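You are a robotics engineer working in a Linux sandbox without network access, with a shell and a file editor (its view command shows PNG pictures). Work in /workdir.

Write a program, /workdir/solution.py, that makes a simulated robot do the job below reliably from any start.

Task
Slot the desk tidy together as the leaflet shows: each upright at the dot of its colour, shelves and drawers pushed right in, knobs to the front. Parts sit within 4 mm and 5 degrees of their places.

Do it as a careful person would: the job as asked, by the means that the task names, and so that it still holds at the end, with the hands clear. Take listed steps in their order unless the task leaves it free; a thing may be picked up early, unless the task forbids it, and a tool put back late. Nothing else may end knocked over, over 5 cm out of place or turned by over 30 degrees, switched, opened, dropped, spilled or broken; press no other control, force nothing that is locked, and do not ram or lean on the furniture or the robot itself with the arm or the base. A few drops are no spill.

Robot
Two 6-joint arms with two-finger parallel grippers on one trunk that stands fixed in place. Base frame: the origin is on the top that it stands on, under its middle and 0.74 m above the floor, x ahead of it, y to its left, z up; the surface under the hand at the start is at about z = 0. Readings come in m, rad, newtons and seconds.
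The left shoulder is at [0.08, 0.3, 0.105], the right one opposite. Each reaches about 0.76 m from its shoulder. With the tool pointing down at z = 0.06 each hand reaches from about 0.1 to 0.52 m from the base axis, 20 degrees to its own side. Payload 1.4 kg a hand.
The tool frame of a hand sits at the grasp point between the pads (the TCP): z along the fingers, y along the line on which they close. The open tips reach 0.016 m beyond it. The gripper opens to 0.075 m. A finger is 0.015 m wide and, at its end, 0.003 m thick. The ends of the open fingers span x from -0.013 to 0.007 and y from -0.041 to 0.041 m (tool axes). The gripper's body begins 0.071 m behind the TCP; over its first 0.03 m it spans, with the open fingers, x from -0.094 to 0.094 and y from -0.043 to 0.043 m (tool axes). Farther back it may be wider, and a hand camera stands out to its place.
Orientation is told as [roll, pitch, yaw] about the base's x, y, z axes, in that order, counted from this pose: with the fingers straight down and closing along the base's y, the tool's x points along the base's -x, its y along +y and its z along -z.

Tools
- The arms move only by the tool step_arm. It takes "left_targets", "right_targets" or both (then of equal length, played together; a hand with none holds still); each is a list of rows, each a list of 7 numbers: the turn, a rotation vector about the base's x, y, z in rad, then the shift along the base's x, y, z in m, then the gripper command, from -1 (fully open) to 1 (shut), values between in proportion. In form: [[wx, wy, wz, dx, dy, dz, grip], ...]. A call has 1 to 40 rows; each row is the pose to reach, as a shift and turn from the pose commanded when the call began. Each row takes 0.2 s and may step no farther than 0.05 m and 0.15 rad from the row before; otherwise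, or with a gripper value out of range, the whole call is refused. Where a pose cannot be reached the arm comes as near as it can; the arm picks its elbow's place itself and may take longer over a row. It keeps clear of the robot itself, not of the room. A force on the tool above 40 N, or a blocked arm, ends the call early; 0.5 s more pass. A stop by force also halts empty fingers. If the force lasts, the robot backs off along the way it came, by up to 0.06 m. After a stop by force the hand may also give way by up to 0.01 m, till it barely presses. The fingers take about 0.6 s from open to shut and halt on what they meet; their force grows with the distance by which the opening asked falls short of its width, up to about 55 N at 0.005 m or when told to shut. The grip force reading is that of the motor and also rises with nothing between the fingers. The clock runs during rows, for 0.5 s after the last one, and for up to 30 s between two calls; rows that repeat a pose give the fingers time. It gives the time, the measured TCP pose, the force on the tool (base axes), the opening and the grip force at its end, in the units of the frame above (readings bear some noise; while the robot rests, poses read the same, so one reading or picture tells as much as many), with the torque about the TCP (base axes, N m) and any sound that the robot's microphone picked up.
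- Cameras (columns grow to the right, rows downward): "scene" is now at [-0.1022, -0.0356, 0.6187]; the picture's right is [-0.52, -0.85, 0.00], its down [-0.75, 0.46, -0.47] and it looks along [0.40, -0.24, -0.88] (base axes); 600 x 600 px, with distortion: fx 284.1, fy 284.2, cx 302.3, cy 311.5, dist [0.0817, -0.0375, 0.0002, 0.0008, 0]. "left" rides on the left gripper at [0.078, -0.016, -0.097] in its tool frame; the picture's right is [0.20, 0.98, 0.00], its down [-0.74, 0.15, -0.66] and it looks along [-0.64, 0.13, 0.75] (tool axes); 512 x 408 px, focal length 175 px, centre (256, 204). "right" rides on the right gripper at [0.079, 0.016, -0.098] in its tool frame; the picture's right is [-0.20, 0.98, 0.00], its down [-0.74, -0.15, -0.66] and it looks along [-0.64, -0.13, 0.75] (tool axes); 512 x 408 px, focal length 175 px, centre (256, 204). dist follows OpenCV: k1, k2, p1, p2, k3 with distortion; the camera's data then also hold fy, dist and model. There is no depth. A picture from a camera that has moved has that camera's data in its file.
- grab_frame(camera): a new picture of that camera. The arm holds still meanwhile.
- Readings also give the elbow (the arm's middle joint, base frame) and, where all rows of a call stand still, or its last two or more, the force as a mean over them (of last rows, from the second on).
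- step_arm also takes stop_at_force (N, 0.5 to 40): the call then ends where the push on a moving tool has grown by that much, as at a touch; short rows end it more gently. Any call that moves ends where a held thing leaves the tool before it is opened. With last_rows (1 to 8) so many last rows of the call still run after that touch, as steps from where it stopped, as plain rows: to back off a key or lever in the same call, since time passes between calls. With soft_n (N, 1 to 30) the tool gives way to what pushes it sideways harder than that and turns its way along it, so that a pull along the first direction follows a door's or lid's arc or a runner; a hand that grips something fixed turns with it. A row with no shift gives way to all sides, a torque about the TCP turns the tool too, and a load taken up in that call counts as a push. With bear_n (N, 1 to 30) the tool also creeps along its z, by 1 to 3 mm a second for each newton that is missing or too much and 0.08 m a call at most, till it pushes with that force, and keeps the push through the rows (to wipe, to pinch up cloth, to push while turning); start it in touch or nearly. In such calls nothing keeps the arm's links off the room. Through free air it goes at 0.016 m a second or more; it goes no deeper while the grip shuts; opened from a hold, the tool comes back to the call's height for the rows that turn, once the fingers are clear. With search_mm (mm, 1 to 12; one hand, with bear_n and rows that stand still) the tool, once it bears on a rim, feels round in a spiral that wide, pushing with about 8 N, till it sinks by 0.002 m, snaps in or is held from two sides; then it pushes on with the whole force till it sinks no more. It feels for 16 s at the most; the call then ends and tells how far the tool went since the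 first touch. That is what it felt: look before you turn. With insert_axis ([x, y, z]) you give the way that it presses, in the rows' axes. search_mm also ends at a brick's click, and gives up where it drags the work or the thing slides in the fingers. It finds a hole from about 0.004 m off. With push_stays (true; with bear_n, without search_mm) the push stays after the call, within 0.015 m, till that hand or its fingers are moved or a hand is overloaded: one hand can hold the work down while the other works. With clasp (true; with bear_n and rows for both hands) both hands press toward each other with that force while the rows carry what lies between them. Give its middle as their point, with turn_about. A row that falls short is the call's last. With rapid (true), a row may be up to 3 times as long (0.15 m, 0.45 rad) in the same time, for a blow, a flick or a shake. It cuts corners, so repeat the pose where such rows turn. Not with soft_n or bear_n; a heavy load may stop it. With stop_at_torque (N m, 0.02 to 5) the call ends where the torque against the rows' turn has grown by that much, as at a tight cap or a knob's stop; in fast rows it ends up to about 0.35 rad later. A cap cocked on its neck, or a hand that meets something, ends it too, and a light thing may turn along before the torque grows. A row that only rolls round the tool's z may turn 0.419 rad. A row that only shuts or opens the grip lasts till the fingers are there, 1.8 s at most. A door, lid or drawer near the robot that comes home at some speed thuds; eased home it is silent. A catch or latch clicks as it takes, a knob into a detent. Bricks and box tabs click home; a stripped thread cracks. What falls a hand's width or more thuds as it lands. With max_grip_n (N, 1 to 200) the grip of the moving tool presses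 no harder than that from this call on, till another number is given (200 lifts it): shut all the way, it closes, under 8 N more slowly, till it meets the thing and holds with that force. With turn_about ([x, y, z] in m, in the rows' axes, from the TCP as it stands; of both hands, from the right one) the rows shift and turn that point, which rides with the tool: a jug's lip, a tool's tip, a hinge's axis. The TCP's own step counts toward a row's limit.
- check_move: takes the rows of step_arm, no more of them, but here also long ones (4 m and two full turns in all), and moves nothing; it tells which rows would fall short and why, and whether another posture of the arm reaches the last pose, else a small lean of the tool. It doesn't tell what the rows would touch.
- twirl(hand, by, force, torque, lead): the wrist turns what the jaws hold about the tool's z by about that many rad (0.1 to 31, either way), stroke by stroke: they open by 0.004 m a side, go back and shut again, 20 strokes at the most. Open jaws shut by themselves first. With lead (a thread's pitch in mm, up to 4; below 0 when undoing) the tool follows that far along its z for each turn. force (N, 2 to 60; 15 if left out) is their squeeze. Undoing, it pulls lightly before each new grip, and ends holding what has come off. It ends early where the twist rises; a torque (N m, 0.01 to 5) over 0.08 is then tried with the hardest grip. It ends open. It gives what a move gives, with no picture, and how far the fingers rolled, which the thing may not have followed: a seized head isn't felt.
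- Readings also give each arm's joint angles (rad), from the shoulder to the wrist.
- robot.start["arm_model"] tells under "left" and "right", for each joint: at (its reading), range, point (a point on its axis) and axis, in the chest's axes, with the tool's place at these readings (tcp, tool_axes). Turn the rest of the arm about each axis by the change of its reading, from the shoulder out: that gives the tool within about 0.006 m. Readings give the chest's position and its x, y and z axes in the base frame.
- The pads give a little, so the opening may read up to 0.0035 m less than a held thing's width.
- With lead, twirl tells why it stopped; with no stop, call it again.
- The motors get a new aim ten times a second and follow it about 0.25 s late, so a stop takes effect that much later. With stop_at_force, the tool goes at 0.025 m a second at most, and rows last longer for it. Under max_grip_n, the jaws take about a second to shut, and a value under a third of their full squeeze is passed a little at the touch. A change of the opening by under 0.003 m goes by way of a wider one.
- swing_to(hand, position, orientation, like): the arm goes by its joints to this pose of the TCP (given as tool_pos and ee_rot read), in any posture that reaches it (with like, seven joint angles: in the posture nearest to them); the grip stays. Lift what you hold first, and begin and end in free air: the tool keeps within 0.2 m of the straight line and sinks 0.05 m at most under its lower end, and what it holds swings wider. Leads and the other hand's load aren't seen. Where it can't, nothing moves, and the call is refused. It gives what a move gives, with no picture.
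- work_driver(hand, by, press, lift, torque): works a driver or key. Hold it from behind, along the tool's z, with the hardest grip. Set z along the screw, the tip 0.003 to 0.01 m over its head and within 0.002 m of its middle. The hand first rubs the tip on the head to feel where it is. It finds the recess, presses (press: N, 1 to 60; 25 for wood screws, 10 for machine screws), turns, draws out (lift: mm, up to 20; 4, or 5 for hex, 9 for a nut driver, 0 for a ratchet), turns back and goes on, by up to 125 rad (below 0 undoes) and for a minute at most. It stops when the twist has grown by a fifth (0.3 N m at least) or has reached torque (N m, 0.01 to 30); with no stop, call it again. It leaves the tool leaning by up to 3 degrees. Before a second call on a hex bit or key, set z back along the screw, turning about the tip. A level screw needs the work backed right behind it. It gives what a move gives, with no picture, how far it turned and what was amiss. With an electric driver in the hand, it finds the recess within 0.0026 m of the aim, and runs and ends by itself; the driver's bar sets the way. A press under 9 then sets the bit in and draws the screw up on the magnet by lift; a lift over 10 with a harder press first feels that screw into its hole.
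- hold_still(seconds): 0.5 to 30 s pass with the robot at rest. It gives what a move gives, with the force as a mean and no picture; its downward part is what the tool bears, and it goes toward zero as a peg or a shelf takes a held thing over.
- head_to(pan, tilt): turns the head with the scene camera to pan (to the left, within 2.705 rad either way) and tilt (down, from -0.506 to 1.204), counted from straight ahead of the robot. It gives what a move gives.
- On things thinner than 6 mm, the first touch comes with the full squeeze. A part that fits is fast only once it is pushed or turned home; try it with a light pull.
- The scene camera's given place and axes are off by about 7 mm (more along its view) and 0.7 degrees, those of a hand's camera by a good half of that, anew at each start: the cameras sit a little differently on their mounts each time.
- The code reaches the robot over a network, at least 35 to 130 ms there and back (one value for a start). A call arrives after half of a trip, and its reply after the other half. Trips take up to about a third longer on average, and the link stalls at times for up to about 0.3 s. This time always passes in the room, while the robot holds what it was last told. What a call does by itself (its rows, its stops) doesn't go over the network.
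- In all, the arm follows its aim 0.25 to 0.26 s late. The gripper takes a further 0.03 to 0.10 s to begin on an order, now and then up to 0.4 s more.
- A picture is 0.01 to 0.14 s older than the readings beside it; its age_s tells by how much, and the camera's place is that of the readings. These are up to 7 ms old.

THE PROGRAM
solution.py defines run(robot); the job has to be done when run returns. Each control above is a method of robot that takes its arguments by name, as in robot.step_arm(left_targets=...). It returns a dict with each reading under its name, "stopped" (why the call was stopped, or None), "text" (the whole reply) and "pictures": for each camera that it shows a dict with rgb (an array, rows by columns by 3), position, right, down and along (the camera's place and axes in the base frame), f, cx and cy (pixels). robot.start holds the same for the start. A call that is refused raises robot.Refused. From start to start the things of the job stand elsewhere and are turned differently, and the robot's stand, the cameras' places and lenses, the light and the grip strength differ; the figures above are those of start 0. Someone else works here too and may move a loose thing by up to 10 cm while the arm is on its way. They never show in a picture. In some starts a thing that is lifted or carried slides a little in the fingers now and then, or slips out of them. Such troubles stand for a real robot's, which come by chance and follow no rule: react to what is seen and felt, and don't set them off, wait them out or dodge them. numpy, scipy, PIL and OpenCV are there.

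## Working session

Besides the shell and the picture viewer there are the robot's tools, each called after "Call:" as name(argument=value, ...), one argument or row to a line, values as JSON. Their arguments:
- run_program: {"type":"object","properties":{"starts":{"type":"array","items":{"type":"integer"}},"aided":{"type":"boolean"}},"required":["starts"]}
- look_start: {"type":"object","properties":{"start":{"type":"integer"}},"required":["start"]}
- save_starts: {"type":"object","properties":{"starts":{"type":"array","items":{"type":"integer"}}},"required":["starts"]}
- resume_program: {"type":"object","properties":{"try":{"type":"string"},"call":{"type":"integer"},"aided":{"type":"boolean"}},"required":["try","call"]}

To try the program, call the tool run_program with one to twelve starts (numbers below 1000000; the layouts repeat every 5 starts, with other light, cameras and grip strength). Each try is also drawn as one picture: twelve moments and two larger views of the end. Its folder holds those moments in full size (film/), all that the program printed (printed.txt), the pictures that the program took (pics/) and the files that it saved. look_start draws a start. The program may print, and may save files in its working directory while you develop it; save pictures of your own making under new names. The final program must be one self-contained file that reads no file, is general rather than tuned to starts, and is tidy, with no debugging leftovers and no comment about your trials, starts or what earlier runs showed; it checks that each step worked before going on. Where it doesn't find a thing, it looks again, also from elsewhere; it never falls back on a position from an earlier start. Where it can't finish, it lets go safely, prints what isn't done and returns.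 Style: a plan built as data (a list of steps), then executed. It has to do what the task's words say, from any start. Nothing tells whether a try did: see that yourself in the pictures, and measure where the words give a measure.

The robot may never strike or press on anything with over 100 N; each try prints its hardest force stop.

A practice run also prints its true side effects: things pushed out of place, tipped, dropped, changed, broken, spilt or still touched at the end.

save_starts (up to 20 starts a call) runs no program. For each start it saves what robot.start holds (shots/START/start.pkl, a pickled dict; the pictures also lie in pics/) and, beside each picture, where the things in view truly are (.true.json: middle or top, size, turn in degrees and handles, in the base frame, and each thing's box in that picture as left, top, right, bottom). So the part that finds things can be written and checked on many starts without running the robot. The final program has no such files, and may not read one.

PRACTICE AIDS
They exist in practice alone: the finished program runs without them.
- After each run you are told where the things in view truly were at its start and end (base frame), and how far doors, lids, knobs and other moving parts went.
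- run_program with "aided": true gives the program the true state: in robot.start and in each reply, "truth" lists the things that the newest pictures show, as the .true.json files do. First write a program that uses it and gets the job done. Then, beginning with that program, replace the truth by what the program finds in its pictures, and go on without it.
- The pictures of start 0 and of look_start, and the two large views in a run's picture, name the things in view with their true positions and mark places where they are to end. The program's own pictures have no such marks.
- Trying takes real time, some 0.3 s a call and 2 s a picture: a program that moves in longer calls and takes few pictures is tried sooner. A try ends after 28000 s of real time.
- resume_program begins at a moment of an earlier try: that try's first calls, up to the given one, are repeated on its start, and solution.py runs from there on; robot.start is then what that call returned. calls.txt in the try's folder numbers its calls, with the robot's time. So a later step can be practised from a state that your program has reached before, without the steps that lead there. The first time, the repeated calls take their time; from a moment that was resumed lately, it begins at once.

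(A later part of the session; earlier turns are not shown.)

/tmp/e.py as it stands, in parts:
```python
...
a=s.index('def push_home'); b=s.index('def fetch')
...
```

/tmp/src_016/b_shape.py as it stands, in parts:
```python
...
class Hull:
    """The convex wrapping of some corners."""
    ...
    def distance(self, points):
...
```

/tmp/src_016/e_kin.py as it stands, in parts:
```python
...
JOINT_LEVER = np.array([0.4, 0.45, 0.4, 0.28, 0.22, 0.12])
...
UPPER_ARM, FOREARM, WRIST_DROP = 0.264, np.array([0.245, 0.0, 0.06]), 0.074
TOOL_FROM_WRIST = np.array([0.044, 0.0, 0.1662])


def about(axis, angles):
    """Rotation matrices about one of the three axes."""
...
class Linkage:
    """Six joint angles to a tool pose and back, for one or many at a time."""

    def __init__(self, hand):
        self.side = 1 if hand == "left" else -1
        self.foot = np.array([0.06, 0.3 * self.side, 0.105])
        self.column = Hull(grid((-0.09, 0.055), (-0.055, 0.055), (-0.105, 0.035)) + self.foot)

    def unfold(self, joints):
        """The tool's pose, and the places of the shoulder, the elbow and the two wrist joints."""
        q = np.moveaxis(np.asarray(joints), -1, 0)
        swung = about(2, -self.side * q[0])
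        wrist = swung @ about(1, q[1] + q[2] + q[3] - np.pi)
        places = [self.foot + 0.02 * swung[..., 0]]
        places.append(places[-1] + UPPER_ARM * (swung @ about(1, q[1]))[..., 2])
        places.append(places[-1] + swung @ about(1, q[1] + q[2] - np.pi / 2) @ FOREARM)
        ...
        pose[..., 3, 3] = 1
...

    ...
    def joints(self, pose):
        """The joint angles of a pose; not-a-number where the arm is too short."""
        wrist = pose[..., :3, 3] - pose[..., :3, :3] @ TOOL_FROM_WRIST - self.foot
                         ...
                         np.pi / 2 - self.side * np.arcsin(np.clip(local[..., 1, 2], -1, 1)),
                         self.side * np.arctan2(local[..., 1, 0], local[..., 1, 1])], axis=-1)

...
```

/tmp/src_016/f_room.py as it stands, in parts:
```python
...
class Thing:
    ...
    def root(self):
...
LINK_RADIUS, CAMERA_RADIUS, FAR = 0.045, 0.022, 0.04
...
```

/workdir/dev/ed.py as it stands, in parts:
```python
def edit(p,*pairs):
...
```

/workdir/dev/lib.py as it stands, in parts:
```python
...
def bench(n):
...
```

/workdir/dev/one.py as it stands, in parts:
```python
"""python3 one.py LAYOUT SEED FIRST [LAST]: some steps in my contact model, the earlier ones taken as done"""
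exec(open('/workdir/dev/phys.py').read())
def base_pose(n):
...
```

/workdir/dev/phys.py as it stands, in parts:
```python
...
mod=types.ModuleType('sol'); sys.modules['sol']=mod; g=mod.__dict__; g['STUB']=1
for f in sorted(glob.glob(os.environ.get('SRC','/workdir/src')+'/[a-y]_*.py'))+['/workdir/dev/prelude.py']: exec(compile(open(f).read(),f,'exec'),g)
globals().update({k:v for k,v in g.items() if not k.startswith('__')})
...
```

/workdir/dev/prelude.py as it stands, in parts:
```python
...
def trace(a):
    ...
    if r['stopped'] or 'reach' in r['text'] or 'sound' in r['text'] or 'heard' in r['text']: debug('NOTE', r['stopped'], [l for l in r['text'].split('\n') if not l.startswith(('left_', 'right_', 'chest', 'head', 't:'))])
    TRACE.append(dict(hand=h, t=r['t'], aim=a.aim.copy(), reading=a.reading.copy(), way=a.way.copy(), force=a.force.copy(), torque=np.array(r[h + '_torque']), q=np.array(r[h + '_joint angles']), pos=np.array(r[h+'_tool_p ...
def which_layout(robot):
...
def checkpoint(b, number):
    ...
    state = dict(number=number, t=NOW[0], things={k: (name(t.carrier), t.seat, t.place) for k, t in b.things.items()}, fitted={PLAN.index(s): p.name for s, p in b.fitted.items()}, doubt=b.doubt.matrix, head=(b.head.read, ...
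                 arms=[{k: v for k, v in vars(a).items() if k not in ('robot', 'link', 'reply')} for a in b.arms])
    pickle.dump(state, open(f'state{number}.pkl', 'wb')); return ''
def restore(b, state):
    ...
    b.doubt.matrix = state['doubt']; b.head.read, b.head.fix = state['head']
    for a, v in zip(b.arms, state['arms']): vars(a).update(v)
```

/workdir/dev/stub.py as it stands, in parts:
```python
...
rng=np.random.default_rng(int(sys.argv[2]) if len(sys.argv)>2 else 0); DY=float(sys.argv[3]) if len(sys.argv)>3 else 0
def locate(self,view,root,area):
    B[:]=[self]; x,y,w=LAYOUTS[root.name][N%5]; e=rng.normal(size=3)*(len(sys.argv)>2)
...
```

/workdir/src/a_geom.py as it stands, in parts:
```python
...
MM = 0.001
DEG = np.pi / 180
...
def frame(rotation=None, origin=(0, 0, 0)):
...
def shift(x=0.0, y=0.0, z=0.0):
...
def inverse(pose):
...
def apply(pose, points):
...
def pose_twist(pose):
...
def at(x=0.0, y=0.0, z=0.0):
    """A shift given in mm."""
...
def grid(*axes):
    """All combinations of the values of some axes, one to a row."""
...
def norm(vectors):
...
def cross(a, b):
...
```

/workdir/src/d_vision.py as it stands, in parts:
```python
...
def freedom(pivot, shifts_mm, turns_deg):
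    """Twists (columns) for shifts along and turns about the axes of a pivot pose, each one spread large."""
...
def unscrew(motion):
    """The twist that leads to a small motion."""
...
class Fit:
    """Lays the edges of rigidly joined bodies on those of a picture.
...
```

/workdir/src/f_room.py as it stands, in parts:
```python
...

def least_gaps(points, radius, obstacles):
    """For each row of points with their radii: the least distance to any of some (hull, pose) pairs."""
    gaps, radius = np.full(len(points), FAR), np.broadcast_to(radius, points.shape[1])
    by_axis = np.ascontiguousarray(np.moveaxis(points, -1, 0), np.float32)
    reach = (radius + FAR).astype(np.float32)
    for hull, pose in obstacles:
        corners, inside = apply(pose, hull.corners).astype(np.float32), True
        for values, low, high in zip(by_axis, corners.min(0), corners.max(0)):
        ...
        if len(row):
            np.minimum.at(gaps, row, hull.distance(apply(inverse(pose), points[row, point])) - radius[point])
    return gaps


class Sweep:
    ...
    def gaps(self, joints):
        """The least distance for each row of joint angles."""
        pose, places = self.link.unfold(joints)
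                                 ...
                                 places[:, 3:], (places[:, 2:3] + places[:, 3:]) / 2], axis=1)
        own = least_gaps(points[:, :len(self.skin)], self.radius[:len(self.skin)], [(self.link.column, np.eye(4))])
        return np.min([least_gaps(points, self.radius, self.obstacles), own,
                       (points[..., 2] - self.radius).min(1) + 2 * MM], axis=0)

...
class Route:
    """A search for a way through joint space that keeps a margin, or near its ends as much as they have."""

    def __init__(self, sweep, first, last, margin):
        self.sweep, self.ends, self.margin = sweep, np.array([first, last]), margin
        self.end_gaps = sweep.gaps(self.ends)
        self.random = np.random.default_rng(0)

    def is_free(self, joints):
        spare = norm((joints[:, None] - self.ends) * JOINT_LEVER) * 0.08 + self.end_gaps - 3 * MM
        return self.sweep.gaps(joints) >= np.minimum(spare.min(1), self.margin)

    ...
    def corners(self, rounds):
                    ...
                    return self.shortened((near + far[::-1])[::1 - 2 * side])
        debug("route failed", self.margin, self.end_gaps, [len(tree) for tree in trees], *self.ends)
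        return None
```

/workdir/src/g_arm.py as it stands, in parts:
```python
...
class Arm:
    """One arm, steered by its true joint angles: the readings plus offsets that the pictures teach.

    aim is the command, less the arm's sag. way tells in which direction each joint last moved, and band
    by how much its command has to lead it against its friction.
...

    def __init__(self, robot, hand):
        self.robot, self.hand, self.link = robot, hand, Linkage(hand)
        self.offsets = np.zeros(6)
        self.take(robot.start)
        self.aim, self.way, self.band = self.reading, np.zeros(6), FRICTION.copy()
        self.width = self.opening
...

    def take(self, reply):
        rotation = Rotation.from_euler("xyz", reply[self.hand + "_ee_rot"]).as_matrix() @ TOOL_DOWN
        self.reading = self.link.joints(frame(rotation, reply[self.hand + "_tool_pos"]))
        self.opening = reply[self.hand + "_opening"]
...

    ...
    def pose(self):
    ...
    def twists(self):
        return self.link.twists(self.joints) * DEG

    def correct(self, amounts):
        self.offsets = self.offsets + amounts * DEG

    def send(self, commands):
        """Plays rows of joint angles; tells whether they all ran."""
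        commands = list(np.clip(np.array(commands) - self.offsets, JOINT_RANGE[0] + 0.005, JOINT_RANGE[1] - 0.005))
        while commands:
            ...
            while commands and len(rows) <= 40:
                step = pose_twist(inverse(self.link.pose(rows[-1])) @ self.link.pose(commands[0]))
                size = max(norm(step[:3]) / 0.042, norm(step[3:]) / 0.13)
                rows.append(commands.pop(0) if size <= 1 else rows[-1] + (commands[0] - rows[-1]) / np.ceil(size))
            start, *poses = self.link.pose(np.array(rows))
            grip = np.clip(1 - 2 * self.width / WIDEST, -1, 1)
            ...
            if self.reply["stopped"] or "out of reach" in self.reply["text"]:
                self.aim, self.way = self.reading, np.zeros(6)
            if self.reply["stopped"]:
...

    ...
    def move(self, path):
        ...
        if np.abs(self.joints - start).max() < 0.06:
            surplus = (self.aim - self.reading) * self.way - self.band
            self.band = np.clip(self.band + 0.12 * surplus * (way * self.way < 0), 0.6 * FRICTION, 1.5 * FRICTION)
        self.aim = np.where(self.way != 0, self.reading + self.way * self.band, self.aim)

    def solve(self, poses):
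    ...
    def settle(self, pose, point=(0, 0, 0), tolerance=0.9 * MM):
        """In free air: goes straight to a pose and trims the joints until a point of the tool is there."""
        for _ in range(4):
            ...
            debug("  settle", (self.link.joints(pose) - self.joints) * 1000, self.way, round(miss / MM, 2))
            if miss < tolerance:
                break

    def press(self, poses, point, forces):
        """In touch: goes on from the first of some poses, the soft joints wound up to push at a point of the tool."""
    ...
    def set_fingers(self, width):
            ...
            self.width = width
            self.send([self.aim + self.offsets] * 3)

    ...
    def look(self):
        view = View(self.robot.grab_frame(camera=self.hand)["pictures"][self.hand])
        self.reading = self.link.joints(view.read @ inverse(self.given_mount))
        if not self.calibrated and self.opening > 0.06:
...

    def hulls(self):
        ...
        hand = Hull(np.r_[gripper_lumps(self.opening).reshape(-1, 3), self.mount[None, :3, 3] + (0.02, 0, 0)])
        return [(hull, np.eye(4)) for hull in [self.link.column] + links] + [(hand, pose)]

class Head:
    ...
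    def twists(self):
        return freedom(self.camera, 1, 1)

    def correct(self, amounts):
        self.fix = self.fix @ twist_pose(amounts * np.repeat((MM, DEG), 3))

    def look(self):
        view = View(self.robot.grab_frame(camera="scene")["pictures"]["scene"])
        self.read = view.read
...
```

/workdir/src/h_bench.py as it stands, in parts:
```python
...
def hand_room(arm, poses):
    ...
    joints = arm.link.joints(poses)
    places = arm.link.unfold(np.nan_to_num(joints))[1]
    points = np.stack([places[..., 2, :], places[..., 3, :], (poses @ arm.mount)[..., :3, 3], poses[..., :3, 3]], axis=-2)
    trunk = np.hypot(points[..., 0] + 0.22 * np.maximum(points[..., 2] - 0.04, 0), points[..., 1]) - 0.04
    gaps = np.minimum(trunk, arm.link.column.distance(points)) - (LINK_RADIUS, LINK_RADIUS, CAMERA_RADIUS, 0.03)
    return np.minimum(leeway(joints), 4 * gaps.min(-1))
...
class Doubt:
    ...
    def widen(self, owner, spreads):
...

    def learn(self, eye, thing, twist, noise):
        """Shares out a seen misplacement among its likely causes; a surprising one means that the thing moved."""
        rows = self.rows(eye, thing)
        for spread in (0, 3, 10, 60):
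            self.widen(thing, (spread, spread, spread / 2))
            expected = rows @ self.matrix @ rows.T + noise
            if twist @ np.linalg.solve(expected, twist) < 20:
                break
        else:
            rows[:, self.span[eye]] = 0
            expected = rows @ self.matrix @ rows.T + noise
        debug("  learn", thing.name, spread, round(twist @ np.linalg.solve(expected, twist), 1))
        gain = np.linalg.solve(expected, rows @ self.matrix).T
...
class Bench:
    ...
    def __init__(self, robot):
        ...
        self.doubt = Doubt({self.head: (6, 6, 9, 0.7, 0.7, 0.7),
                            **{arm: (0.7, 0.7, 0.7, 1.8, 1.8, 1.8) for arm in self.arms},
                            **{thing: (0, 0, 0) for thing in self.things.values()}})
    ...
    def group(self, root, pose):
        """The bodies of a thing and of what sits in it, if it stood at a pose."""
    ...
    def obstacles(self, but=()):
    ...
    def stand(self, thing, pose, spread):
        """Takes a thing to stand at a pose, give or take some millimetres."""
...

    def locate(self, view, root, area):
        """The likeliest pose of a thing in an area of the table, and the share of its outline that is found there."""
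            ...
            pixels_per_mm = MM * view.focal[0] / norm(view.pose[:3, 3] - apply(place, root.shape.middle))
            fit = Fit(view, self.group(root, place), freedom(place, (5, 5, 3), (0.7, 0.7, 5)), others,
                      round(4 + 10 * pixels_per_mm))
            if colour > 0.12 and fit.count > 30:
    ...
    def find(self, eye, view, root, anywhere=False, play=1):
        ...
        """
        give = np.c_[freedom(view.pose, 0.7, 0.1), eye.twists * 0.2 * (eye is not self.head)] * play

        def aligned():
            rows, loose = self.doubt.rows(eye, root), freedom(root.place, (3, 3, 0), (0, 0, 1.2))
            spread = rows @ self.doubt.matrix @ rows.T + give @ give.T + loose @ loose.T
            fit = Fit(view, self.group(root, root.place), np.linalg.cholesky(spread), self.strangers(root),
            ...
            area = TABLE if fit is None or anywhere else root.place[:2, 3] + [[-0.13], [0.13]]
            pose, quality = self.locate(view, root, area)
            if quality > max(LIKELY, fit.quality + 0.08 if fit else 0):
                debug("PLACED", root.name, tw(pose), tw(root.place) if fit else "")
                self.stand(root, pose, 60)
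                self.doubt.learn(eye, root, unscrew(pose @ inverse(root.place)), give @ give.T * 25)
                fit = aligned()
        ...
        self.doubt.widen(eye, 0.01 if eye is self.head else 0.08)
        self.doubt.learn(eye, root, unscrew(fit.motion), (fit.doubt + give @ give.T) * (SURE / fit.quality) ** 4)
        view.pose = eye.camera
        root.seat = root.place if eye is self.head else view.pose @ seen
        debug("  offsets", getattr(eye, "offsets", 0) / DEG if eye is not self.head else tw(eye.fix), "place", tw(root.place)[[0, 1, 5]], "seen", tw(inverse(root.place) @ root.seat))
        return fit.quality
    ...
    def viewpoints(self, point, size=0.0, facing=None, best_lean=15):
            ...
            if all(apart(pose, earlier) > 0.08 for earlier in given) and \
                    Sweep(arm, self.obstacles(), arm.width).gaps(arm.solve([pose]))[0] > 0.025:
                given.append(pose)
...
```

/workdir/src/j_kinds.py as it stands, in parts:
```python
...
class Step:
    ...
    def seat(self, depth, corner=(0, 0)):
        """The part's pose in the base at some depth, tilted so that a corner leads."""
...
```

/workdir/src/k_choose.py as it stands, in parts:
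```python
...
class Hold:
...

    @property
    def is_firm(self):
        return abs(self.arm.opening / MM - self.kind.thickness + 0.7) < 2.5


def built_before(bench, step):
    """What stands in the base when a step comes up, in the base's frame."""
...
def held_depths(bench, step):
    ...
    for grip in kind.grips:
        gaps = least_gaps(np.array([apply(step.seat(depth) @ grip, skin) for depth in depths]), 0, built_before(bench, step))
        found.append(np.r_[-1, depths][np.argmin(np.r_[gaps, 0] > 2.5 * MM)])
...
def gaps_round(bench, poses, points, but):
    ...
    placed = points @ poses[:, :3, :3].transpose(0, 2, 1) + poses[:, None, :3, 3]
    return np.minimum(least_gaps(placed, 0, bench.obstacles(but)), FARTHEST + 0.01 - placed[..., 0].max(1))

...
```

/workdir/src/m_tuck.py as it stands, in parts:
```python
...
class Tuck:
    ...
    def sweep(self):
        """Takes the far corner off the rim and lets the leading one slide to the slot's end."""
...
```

```bash
cd /workdir/dev; cp -r ../src /tmp/src_018; cat > p_tmp.py <<'EOF'
from ed import edit
edit('src/e_kin.py',
('''TOOL_FROM_WRIST = np.array([0.044, 0.0, 0.1662])
''','''TOOL_FROM_WRIST = np.array([0.044, 0.0, 0.1662])
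HOME = np.array([0.02, 0.43, 1.33, 1.39, 1.57, 0.02])
COLUMN = Hull(np.r_[grid((-90, 55), (-55, 55), (-105, 35)), grid([85], (-25, 25), (-105, -5))] * MM)
'''),
('''    """Six joint angles to a tool pose and back, for one or many at a time."""
''','''    """Six joint readings to a tool pose and back, for one or many at a time.

    The joints truly stand off their readings by offsets. The tool's place is read about right in the HOME
    posture all the same, so the foot shifts to make up for them there.
    """
'''),
('''        self.foot = np.array([0.06, 0.3 * self.side, 0.105])
        self.column = Hull(grid((-0.09, 0.055), (-0.055, 0.055), (-0.105, 0.035)) + self.foot)
''','''        self.foot, self.offsets = np.array([0.06, 0.3 * self.side, 0.105]), np.zeros(6)

    @property
    def column(self):
        return COLUMN, shift(*self.foot)

    def correct(self, amounts):
        """Adds to the offsets (six amounts, degrees) and to the tool's misplacement at HOME (three, mm)."""
        before = self.pose(HOME)
        self.offsets = self.offsets + amounts[:6] * DEG
        self.foot = self.foot + (before - self.pose(HOME))[:3, 3] + amounts[6:] * MM

    def corrections(self, joints):
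        """How the hand moves for each amount of a correction (columns)."""
        twists, at_home = self.twists(joints), self.twists(HOME)
        twists[:3] -= at_home[:3] + cross(at_home[3:].T, self.pose(HOME)[:3, 3]).T
        return np.c_[twists * DEG, np.eye(6, 3) * MM]
'''),
('q = np.moveaxis(np.asarray(joints), -1, 0)','q = np.moveaxis(joints + self.offsets, -1, 0)'),
('"""The joint angles of a pose;','"""The joint readings at a pose;'),
('local[..., 1, 1])], axis=-1)','local[..., 1, 1])], axis=-1) - self.offsets'),
)
edit('src/g_arm.py',
('''    """One arm, steered by its true joint angles: the readings plus offsets that the pictures teach.

    aim is the command, less the arm's sag.''','''    """One arm, steered by its joints. told is the linkage as the robot takes it, link as the pictures teach it.

    aim is the command, less the arm's sag.'''),
('''        self.robot, self.hand, self.link = robot, hand, Linkage(hand)
        self.offsets = np.zeros(6)
''','''        self.robot, self.hand = robot, hand
        self.told, self.link = Linkage(hand), Linkage(hand)
'''),
('self.aim, self.way, self.band = self.reading, np.zeros(6)','self.aim, self.way, self.band = self.joints, np.zeros(6)'),
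('self.reading = self.link.joints(frame(rotation','self.joints = self.told.joints(frame(rotation'),
('''    @property
    def joints(self):
        return self.reading + self.offsets

''',''),
('''        return self.link.twists(self.joints) * DEG

    def correct(self, amounts):
        self.offsets = self.offsets + amounts * DEG
''','''        return self.link.corrections(self.joints)

    @property
    def give(self):
        """Twists for how far the camera may be bent away from its pose in free air."""
        return np.c_[freedom(self.camera, 0.7, 0.1), self.link.twists(self.joints) * 0.2 * DEG]

    def correct(self, amounts):
        self.link.correct(amounts)
'''),
('np.clip(np.array(commands) - self.offsets, JOINT','np.clip(commands, JOINT'),
('step = pose_twist(inverse(self.link.pose(rows[-1])) @ self.link.pose(commands[0]))','step = pose_twist(inverse(self.told.pose(rows[-1])) @ self.told.pose(commands[0]))'),
('start, *poses = self.link.pose(np.array(rows))','start, *poses = self.told.pose(np.array(rows))'),
('self.aim, self.way = self.reading, np.zeros(6)','self.aim, self.way = self.joints, np.zeros(6)'),
('surplus = (self.aim - self.reading)','surplus = (self.aim - self.joints)'),
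('np.where(self.way != 0, self.reading + self.way','np.where(self.way != 0, self.joints + self.way'),
('self.send([self.aim + self.offsets] * 3)','self.send([self.aim] * 3)'),
('self.reading = self.link.joints(view.read','self.joints = self.told.joints(view.read'),
('return [(hull, np.eye(4)) for hull in [self.link.column] + links] + [(hand, pose)]','return [(hull, np.eye(4)) for hull in links] + [self.link.column, (hand, pose)]'),
('''        return freedom(self.camera, 1, 1)

''','''        return freedom(self.camera, 1, 1)

    @property
    def give(self):
        return freedom(self.camera, 0.7, 0.1)

'''),
('''        """In free air: goes straight to a pose and trims the joints until a point of the tool is there."""''',
 '''        """In free air: goes straight to a pose and trims the joints until a point of the tool is there; gives the miss."""'''),
('''            if miss < tolerance:
                break
''','''            if miss < tolerance:
                break
        return miss
'''),
)
edit('src/f_room.py',
('''def least_gaps(points, radius, obstacles):
    """For each row of points with their radii: the least distance to any of some (hull, pose) pairs."""
    gaps, radius = np.full(len(points), FAR), np.broadcast_to(radius, points.shape[1])''',
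'''def gaps_to(obstacles, points, radius=0):
    """For each of some (hull, pose) pairs: the least distance to each row of points with their radii."""
    gaps, radius = np.full((len(obstacles), len(points)), FAR), np.broadcast_to(radius, points.shape[1])'''),
('''    for hull, pose in obstacles:
        corners,''','''    for least, (hull, pose) in zip(gaps, obstacles):
        corners,'''),
('np.minimum.at(gaps, row,','np.minimum.at(least, row,'),
('''        """The least distance for each row of joint angles."""''','''        """The distances to each obstacle, the arm's own column and the table (rows), for rows of joint angles."""'''),
('''        own = least_gaps(points[:, :len(self.skin)], self.radius[:len(self.skin)], [(self.link.column, np.eye(4))])
        return np.min([least_gaps(points, self.radius, self.obstacles), own,
                       (points[..., 2] - self.radius).min(1) + 2 * MM], axis=0)''',
'''        own = gaps_to([self.link.column], points[:, :len(self.skin)], self.radius[:len(self.skin)])
        return np.vstack([gaps_to(self.obstacles, points, self.radius), own, (points[..., 2] - self.radius).min(1) + 2 * MM])'''),
('''    """A search for a way through joint space that keeps a margin, or near its ends as much as they have."""''',
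 '''    """A search for a way through joint space that keeps a margin, or less from what is near at its ends."""'''),
('''        self.end_gaps = sweep.gaps(self.ends)
''','''        gaps = sweep.gaps(self.ends)
        self.end_margins = np.minimum(gaps - 3 * MM, gaps / 2)[:, None]
'''),
('''        spare = norm((joints[:, None] - self.ends) * JOINT_LEVER) * 0.08 + self.end_gaps - 3 * MM
        return self.sweep.gaps(joints) >= np.minimum(spare.min(1), self.margin)''',
'''        margins = self.end_margins + 0.08 * norm((joints[:, None] - self.ends) * JOINT_LEVER)
        return np.all(self.sweep.gaps(joints) >= np.minimum(margins.min(-1), self.margin), axis=0)'''),
('self.margin, self.end_gaps, [len','self.margin, self.end_margins.min(0), [len'),
)
edit('src/h_bench.py',
('''    places = arm.link.unfold(np.nan_to_num(joints))[1]
    points = np.stack([places[..., 2, :], places[..., 3, :], (poses @ arm.mount)[..., :3, 3], poses[..., :3, 3]], axis=-2)''',
'''    told, places = arm.told.unfold(np.nan_to_num(joints))
    points = np.stack([places[..., 2, :], places[..., 3, :], (told @ arm.mount)[..., :3, 3], told[..., :3, 3]], axis=-2)'''),
('np.minimum(trunk, arm.link.column.distance(points))','np.minimum(trunk, COLUMN.distance(points - arm.told.foot))'),
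('''    def learn(self, eye, thing, twist, noise):
        """Shares out a seen misplacement among its likely causes; a surprising one means that the thing moved."""
        rows = self.rows(eye, thing)
        for spread in (0, 3, 10, 60):
            self.widen(thing, (spread, spread, spread / 2))
            expected = rows @ self.matrix @ rows.T + noise
            if twist @ np.linalg.solve(expected, twist) < 20:
                break
        else:
            rows[:, self.span[eye]] = 0
            expected = rows @ self.matrix @ rows.T + noise
''','''    def tilt(self, eye):
        """By how many degrees a camera may be turned from its pose."""
        turns = eye.twists[3:] / DEG
        return np.sqrt(np.trace(turns @ self.matrix[np.ix_(self.span[eye], self.span[eye])] @ turns.T) / 3)

    def explains(self, eye, thing, twist, noise):
        rows = self.rows(eye, thing)
        return twist @ np.linalg.solve(rows @ self.matrix @ rows.T + noise, twist) < 20

    def learn(self, eye, thing, twist, noise):
        """Shares out a seen misplacement among its likely causes; a surprising one means that the thing moved."""
        rows = self.rows(eye, thing)
        for spread in (0, 3, 10, 60):
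            self.widen(thing, (spread, spread, spread / 2))
            if self.explains(eye, thing, twist, noise):
                break
        else:
            rows[:, self.span[eye]] = 0
        expected = rows @ self.matrix @ rows.T + noise
'''),
('(0.7, 0.7, 0.7, 1.8, 1.8, 1.8) for arm','(0.7, 0.7, 1, 3, 2.3, 3.3, 2, 2, 2) for arm'),
('def locate(self, view, root, area):','def locate(self, view, root, area, tilt):'),
('''            fit = Fit(view, self.group(root, place), freedom(place, (5, 5, 3), (0.7, 0.7, 5)), others,
                      round(4 + 10 * pixels_per_mm))''','''            fit = Fit(view, self.group(root, place), freedom(place, (4 + tilt, 4 + tilt, 4 * tilt), (tilt, tilt, 5)), others,
                      round(4 + (8 + 3 * tilt) * pixels_per_mm))'''),
('''        give = np.c_[freedom(view.pose, 0.7, 0.1), eye.twists * 0.2 * (eye is not self.head)] * play

        def aligned():
            rows, loose = self.doubt.rows(eye, root), freedom(root.place, (3, 3, 0), (0, 0, 1.2))
            spread = rows @ self.doubt.matrix @ rows.T + give @ give.T + loose @ loose.T''','''        noise = eye.give @ eye.give.T * play ** 2

        def aligned():
            view.pose = eye.camera
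            rows, loose = self.doubt.rows(eye, root), freedom(root.place, (3, 3, 0), (0, 0, 1.2))
            spread = rows @ self.doubt.matrix @ rows.T + noise + loose @ loose.T'''),
('self.locate(view, root, area)\n','self.locate(view, root, area, max(self.doubt.tilt(eye), 0.7))\n'),
('''                self.stand(root, pose, 60)
                self.doubt.learn(eye, root, unscrew(pose @ inverse(root.place)), give @ give.T * 25)''',
'''                if fit is None or not self.doubt.explains(eye, root, unscrew(pose @ inverse(root.place)), 25 * noise):
                    self.stand(root, pose, 60)
                self.doubt.learn(eye, root, unscrew(pose @ inverse(root.place)), 25 * noise)'''),
('(fit.doubt + give @ give.T)','(fit.doubt + noise)'),
('getattr(eye, "offsets", 0) / DEG if','eye.link.offsets / DEG if'),
('gaps(arm.solve([pose]))[0] > 0.025','gaps(arm.solve([pose])).min() > 0.025'),
)
edit('src/k_choose.py',
('gaps = least_gaps(np.array([apply(step.seat(depth) @ grip, skin) for depth in depths]), 0, built_before(bench, step))',
 'gaps = gaps_to(built_before(bench, step), np.array([apply(step.seat(depth) @ grip, skin) for depth in depths])).min(0)'),
('least_gaps(placed, 0, bench.obstacles(but))','gaps_to(bench.obstacles(but), placed).min(0)'),
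)
edit('dev/prelude.py',('reading=a.reading.copy()','reading=a.joints.copy()'),("arms=[{k: v for k, v in vars(a).items() if k not in ('robot', 'link', 'reply')} for a in b.arms])","arms=[{k: v for k, v in vars(a).items() if k not in ('robot', 'link', 'told', 'reply')} for a in b.arms], links=[vars(a.link) for a in b.arms])"),
("    for a, v in zip(b.arms, state['arms']): vars(a).update(v)","    for a, v, l in zip(b.arms, state['arms'], state['links']): vars(a).update(v); vars(a.link).update(l)"),("text=r['text'][:400]","text=r['text'][-300:]"))
edit('dev/stub.py',('def locate(self,view,root,area):','def locate(self,view,root,area,tilt):'))
edit('dev/phys.py',('def locate(self,view,root,area):','def locate(self,view,root,area,tilt):'))
EOF
python3 p_tmp.py; grep -n "least_gaps\|\.reading\|\.offsets" ../src/*.py | cut -c1-150; cat one.py many.sh; ls ../runs/018_start11/pics | head -30 | tr '\n' ' '; head -30 ../runs/018_start11/calls.txt
```

```text
../src/e_kin.py:32:        self.foot, self.offsets = np.array([0.06, 0.3 * self.side, 0.105]), np.zeros(6)
../src/e_kin.py:41:        self.offsets = self.offsets + amounts[:6] * DEG
../src/e_kin.py:52:        q = np.moveaxis(joints + self.offsets, -1, 0)
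../src/e_kin.py:88:                         self.side * np.arctan2(local[..., 1, 0], local[..., 1, 1])], axis=-1) - self.offsets
../src/h_bench.py:218:        debug("  offsets", eye.link.offsets / DEG if eye is not self.head else tw(eye.fix), "place", tw(root.place)[[0, 1, 5]], 
"""python3 one.py LAYOUT SEED FIRST [LAST]: some steps in my contact model, the earlier ones taken as done"""
exec(open('/workdir/dev/phys.py').read())
def base_pose(n):
    f=f'/tmp/basepose{n}.pkl'
    if not os.path.exists(f):
        class F: start=pickle.load(open(f'/workdir/shots/{n}/start.pkl','rb'))
        b=Bench(F); set_layout(b,n%5); pickle.dump(best_base_pose(b,[s for s in PLAN if s.parts])[1],open(f,'wb'))
    return pickle.load(open(f,'rb'))
def trial(n,seed,first,last,mu=None):
    T=layout(n); e=np.random.default_rng(seed).normal(size=3); T['base'].put(None,base_pose(n)@on_table(e[0]*.003,e[1]*.003,e[2]*1.5*DEG)); done={}
    for st in PLAN[2:first]:
        p=[p for p in st.parts if p not in done][0]; done[p]=st.home; T[p].put(T['base'],st.home)
    busy={'base',*done,*[p for st in PLAN[first:last+1] for p in st.parts]}; busy|={T[p].root.name for p in busy}
    busy|={k for k,t in T.items() if t.root.name in busy}
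    r=Robot(n,seed,{k:t.pose for k,t in T.items()},PARKED,mu,[k for k in T if k not in busy],[p for p in done if 'WELD' in os.environ or first>7]); b=Bench(r); R[:]=[r]
    for k,t in T.items():
        if t.carrier is None: b.stand(b.things[k],t.pose,2)
        else: b.things[k].put(b.things[t.carrier.name],t.seat)
    for a in b.arms:
        a.offsets=r.off[a.hand]+r.rng.normal(size=6)*.25*DEG; a.calibrated=True; i=b.doubt.span[a]; b.doubt.matrix[i,i]=.3**2
    i=b.doubt.span[b.head]; b.doubt.matrix[i,i]*=.01
    B0=r.true('base'); note=''; t0=time.time(); COUNT[:]=[0]
    try:
        for st in PLAN[first:last+1]: debug('STEP',st.title); st.action(b,st)
    except Trouble as t: note=str(t)
    E=errors(r,PLAN[:last+1]); worst=max(E.values(),key=lambda v:max(v[0]/4,v[1]/5)); d=tw(inverse(B0)@r.true('base'))
    ok=worst[0]<3 and worst[1]<4 and not note
    print(f'RESULT {"ok  " if ok else "FAIL"} layout {n} seed {seed} step {first} mu {r.mu:.2f} tucks {COUNT[0]} worst {worst} base {d[[0,1,5]].round(0)} sim {r.t:.0f} cpu {time.time()-t0:.0f} {note}',flush=True)
    return r,b
R=[]; COUNT=[0]
def peek(t,tag,play=None):
    r=R[0]; M=r.true('base')@t.step.mouth@t.corner; p=t.hold.part; w=pose_twist(inverse(M)@r.true(p.name)@t.kind.end@t.corner); COUNT[0]+=tag=='hover'
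    C=[f"{o.split()[0]}@{(apply(inverse(M),x)*t.signs/MM).round(0)}{(F@M[:3,:3]*t.signs).round(1)}" for o,x,F in sorted(r.contacts(p.name),key=lambda c:-norm(c[2]))[:3]]
    debug(f'  > {tag:8s}',t.measured.round(1),'true',np.r_[w[:3]*t.signs/MM,w[3:]/t.turn_signs].round(1),*C)
def peek_push(b,a,step,depth):
    r=R[0]; M=r.true('base')@step.mouth; p=min([p for p in step.parts],key=lambda p:norm((inverse(M)@r.true(p)@step.kind.end)[:2,3])); w=tw(inverse(M)@r.true(p)@step.kind.end)
    C=[f"{o.split()[0]}@{(apply(inverse(M),x)/MM).round(0)}{(F@M[:3,:3]).round(1)}" for o,x,F in sorted(r.contacts(p,'?'),key=lambda c:-norm(c[2]))[:4]]
    debug('  > nudge',round(depth,1),'true',w.round(1),*C)
g['peek_push']=peek_push; g['peek']=peek; g['trace']=lambda a:NOW.__setitem__(0,a.reply['t']); g['again']=lambda *a:False
if __name__=='__main__':
    a=list(map(int,sys.argv[1:])); trial(a[0],a[1],a[2],a[-1])
#!/bin/bash
# many.sh "layouts" "seeds" "steps"
export OMP_NUM_THREADS=1 OPENBLAS_NUM_THREADS=1; cd /workdir/dev; mkdir -p /tmp/m
for t in $3; do for l in $1; do for s in $2; do echo $l $s $t; done; done; done | xargs -P2 -L1 sh -c 'python3 one.py $0 $(($1+100*$0+1000*$2)) $2 > /tmp/m/$0_$1_$2.txt 2>&1; tail -1 /tmp/m/$0_$1_$2.txt | cut -c8-170 | sed "s/\[ */[/g; s/ *\]/]/g; s/  */ /g"'
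000_left.json 000_left.png 000_right.json 000_right.png 000_scene.json 000_scene.png 010_scene.json 010_scene.png 013_right.json 013_right.png 019_left.json 019_left.png 022_left.json 022_left.png 026_left.json 026_left.png 029_left.json 029_left.png 039_left.json 039_left.png 042_left.json 042_left.png 049_left.json 049_left.png 050_scene.json 050_scene.png 054_left.json 054_left.png 056_left.json 056_left.png 1 2.3 s step_arm
2 3.7 s step_arm
3 5.9 s step_arm
4 7.2 s step_arm
5 13.0 s step_arm
6 18.8 s step_arm
7 18.8 s grab_frame
8 28.7 s step_arm
9 28.8 s grab_frame
10 35.7 s step_arm
11 44.3 s step_arm
12 45.8 s step_arm
13 45.9 s grab_frame
14 53.3 s step_arm
15 53.4 s grab_frame
16 58.7 s step_arm
17 62.3 s step_arm
18 62.3 s grab_frame
19 64.0 s step_arm
20 64.1 s grab_frame
21 65.2 s step_arm
22 66.2 s step_arm
23 67.2 s step_arm
24 68.1 s step_arm
25 69.7 s step_arm
26 71.0 s step_arm
27 72.6 s step_arm
28 74.0 s step_arm
29 74.0 s grab_frame
30 76.5 s step_arm
```

```bash
cd /workdir; ls; wc -l src/*.py dev/*.py; cat dev/build.sh dev/stubs.sh
```

```text
dev
pics
runs
shots
solution.py
src
start0
v
   104 src/a_geom.py
   194 src/b_shape.py
    93 src/c_parts.py
   307 src/d_vision.py
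   104 src/e_kin.py
   169 src/f_room.py
   202 src/g_arm.py
   279 src/h_bench.py
    56 src/i_survey.py
    95 src/j_kinds.py
   273 src/k_choose.py
   145 src/l_handle.py
   275 src/m_tuck.py
    86 src/n_run.py
    16 dev/c1.py
    20 dev/c2.py
    16 dev/c3.py
    37 dev/c4.py
     6 dev/c5.py
     9 dev/dry.py
    82 dev/e1.py
   102 dev/e2.py
    10 dev/e3.py
    15 dev/e4.py
     5 dev/ed.py
    17 dev/k1.py
    20 dev/k2.py
    12 dev/k3.py
    35 dev/kin0.py
    43 dev/lib.py
    26 dev/m1.py
    10 dev/m10.py
    17 dev/m11.py
    23 dev/m12.py
    33 dev/m13.py
     8 dev/m14.py
     8 dev/m15.py
    18 dev/m16.py
    17 dev/m17.py
     8 dev/m18.py
     8 dev/m19.py
    14 dev/m2.py
     8 dev/m20.py
     7 dev/m21.py
    24 dev/m22.py
    16 dev/m3.py
    23 dev/m4.py
    12 dev/m5.py
     9 dev/m6.py
    19 dev/m7.py
     8 dev/m8.py
     9 dev/m9.py
    19 dev/mont.py
    41 dev/one.py
    42 dev/p1.py
   197 dev/p_tmp.py
   180 dev/phys.py
    58 dev/prelude.py
     9 dev/pv.py
    21 dev/s1.py
    14 dev/s2.py
    27 dev/s3.py
    32 dev/s4.py
    59 dev/stub.py
    13 dev/t1.py
    16 dev/t2.py
    43 dev/t3.py
    21 dev/t4.py
    14 dev/t5.py
    27 dev/t6.py
    13 dev/t7.py
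    70 dev/t8.py
    16 dev/t9.py
     7 dev/tr.py
     7 dev/v1.py
     9 dev/v2.py
     9 dev/v3.py
    31 dev/x1.py
    28 dev/x2.py
    30 dev/x3.py
    28 dev/x4.py
    50 dev/xbase.py
    40 dev/zoom.py
  4323 total
#!/bin/bash
cd /workdir; cat src/[a-y]_*.py dev/prelude.py "$@" > solution.py
#!/bin/bash
cd /workdir/dev
echo "${STARTS:-0 6 2 3 4}" | tr ' ' '\n' | OMP_NUM_THREADS=1 OPENBLAS_NUM_THREADS=1 xargs -P2 -I{} sh -c "python3 stub.py {} $* > /tmp/s{}.txt 2>&1"
for n in ${STARTS:-0 6 2 3 4}; do echo "--- $n: poses tried $(grep -c 'base pose' /tmp/s$n.txt)"; grep "base pose" /tmp/s$n.txt | tail -1 | cut -c1-170; grep -E "Stopped|cpu|Error|File|together|route failed" /tmp/s$n.txt | cut -c1-150 | tail -5; done
```

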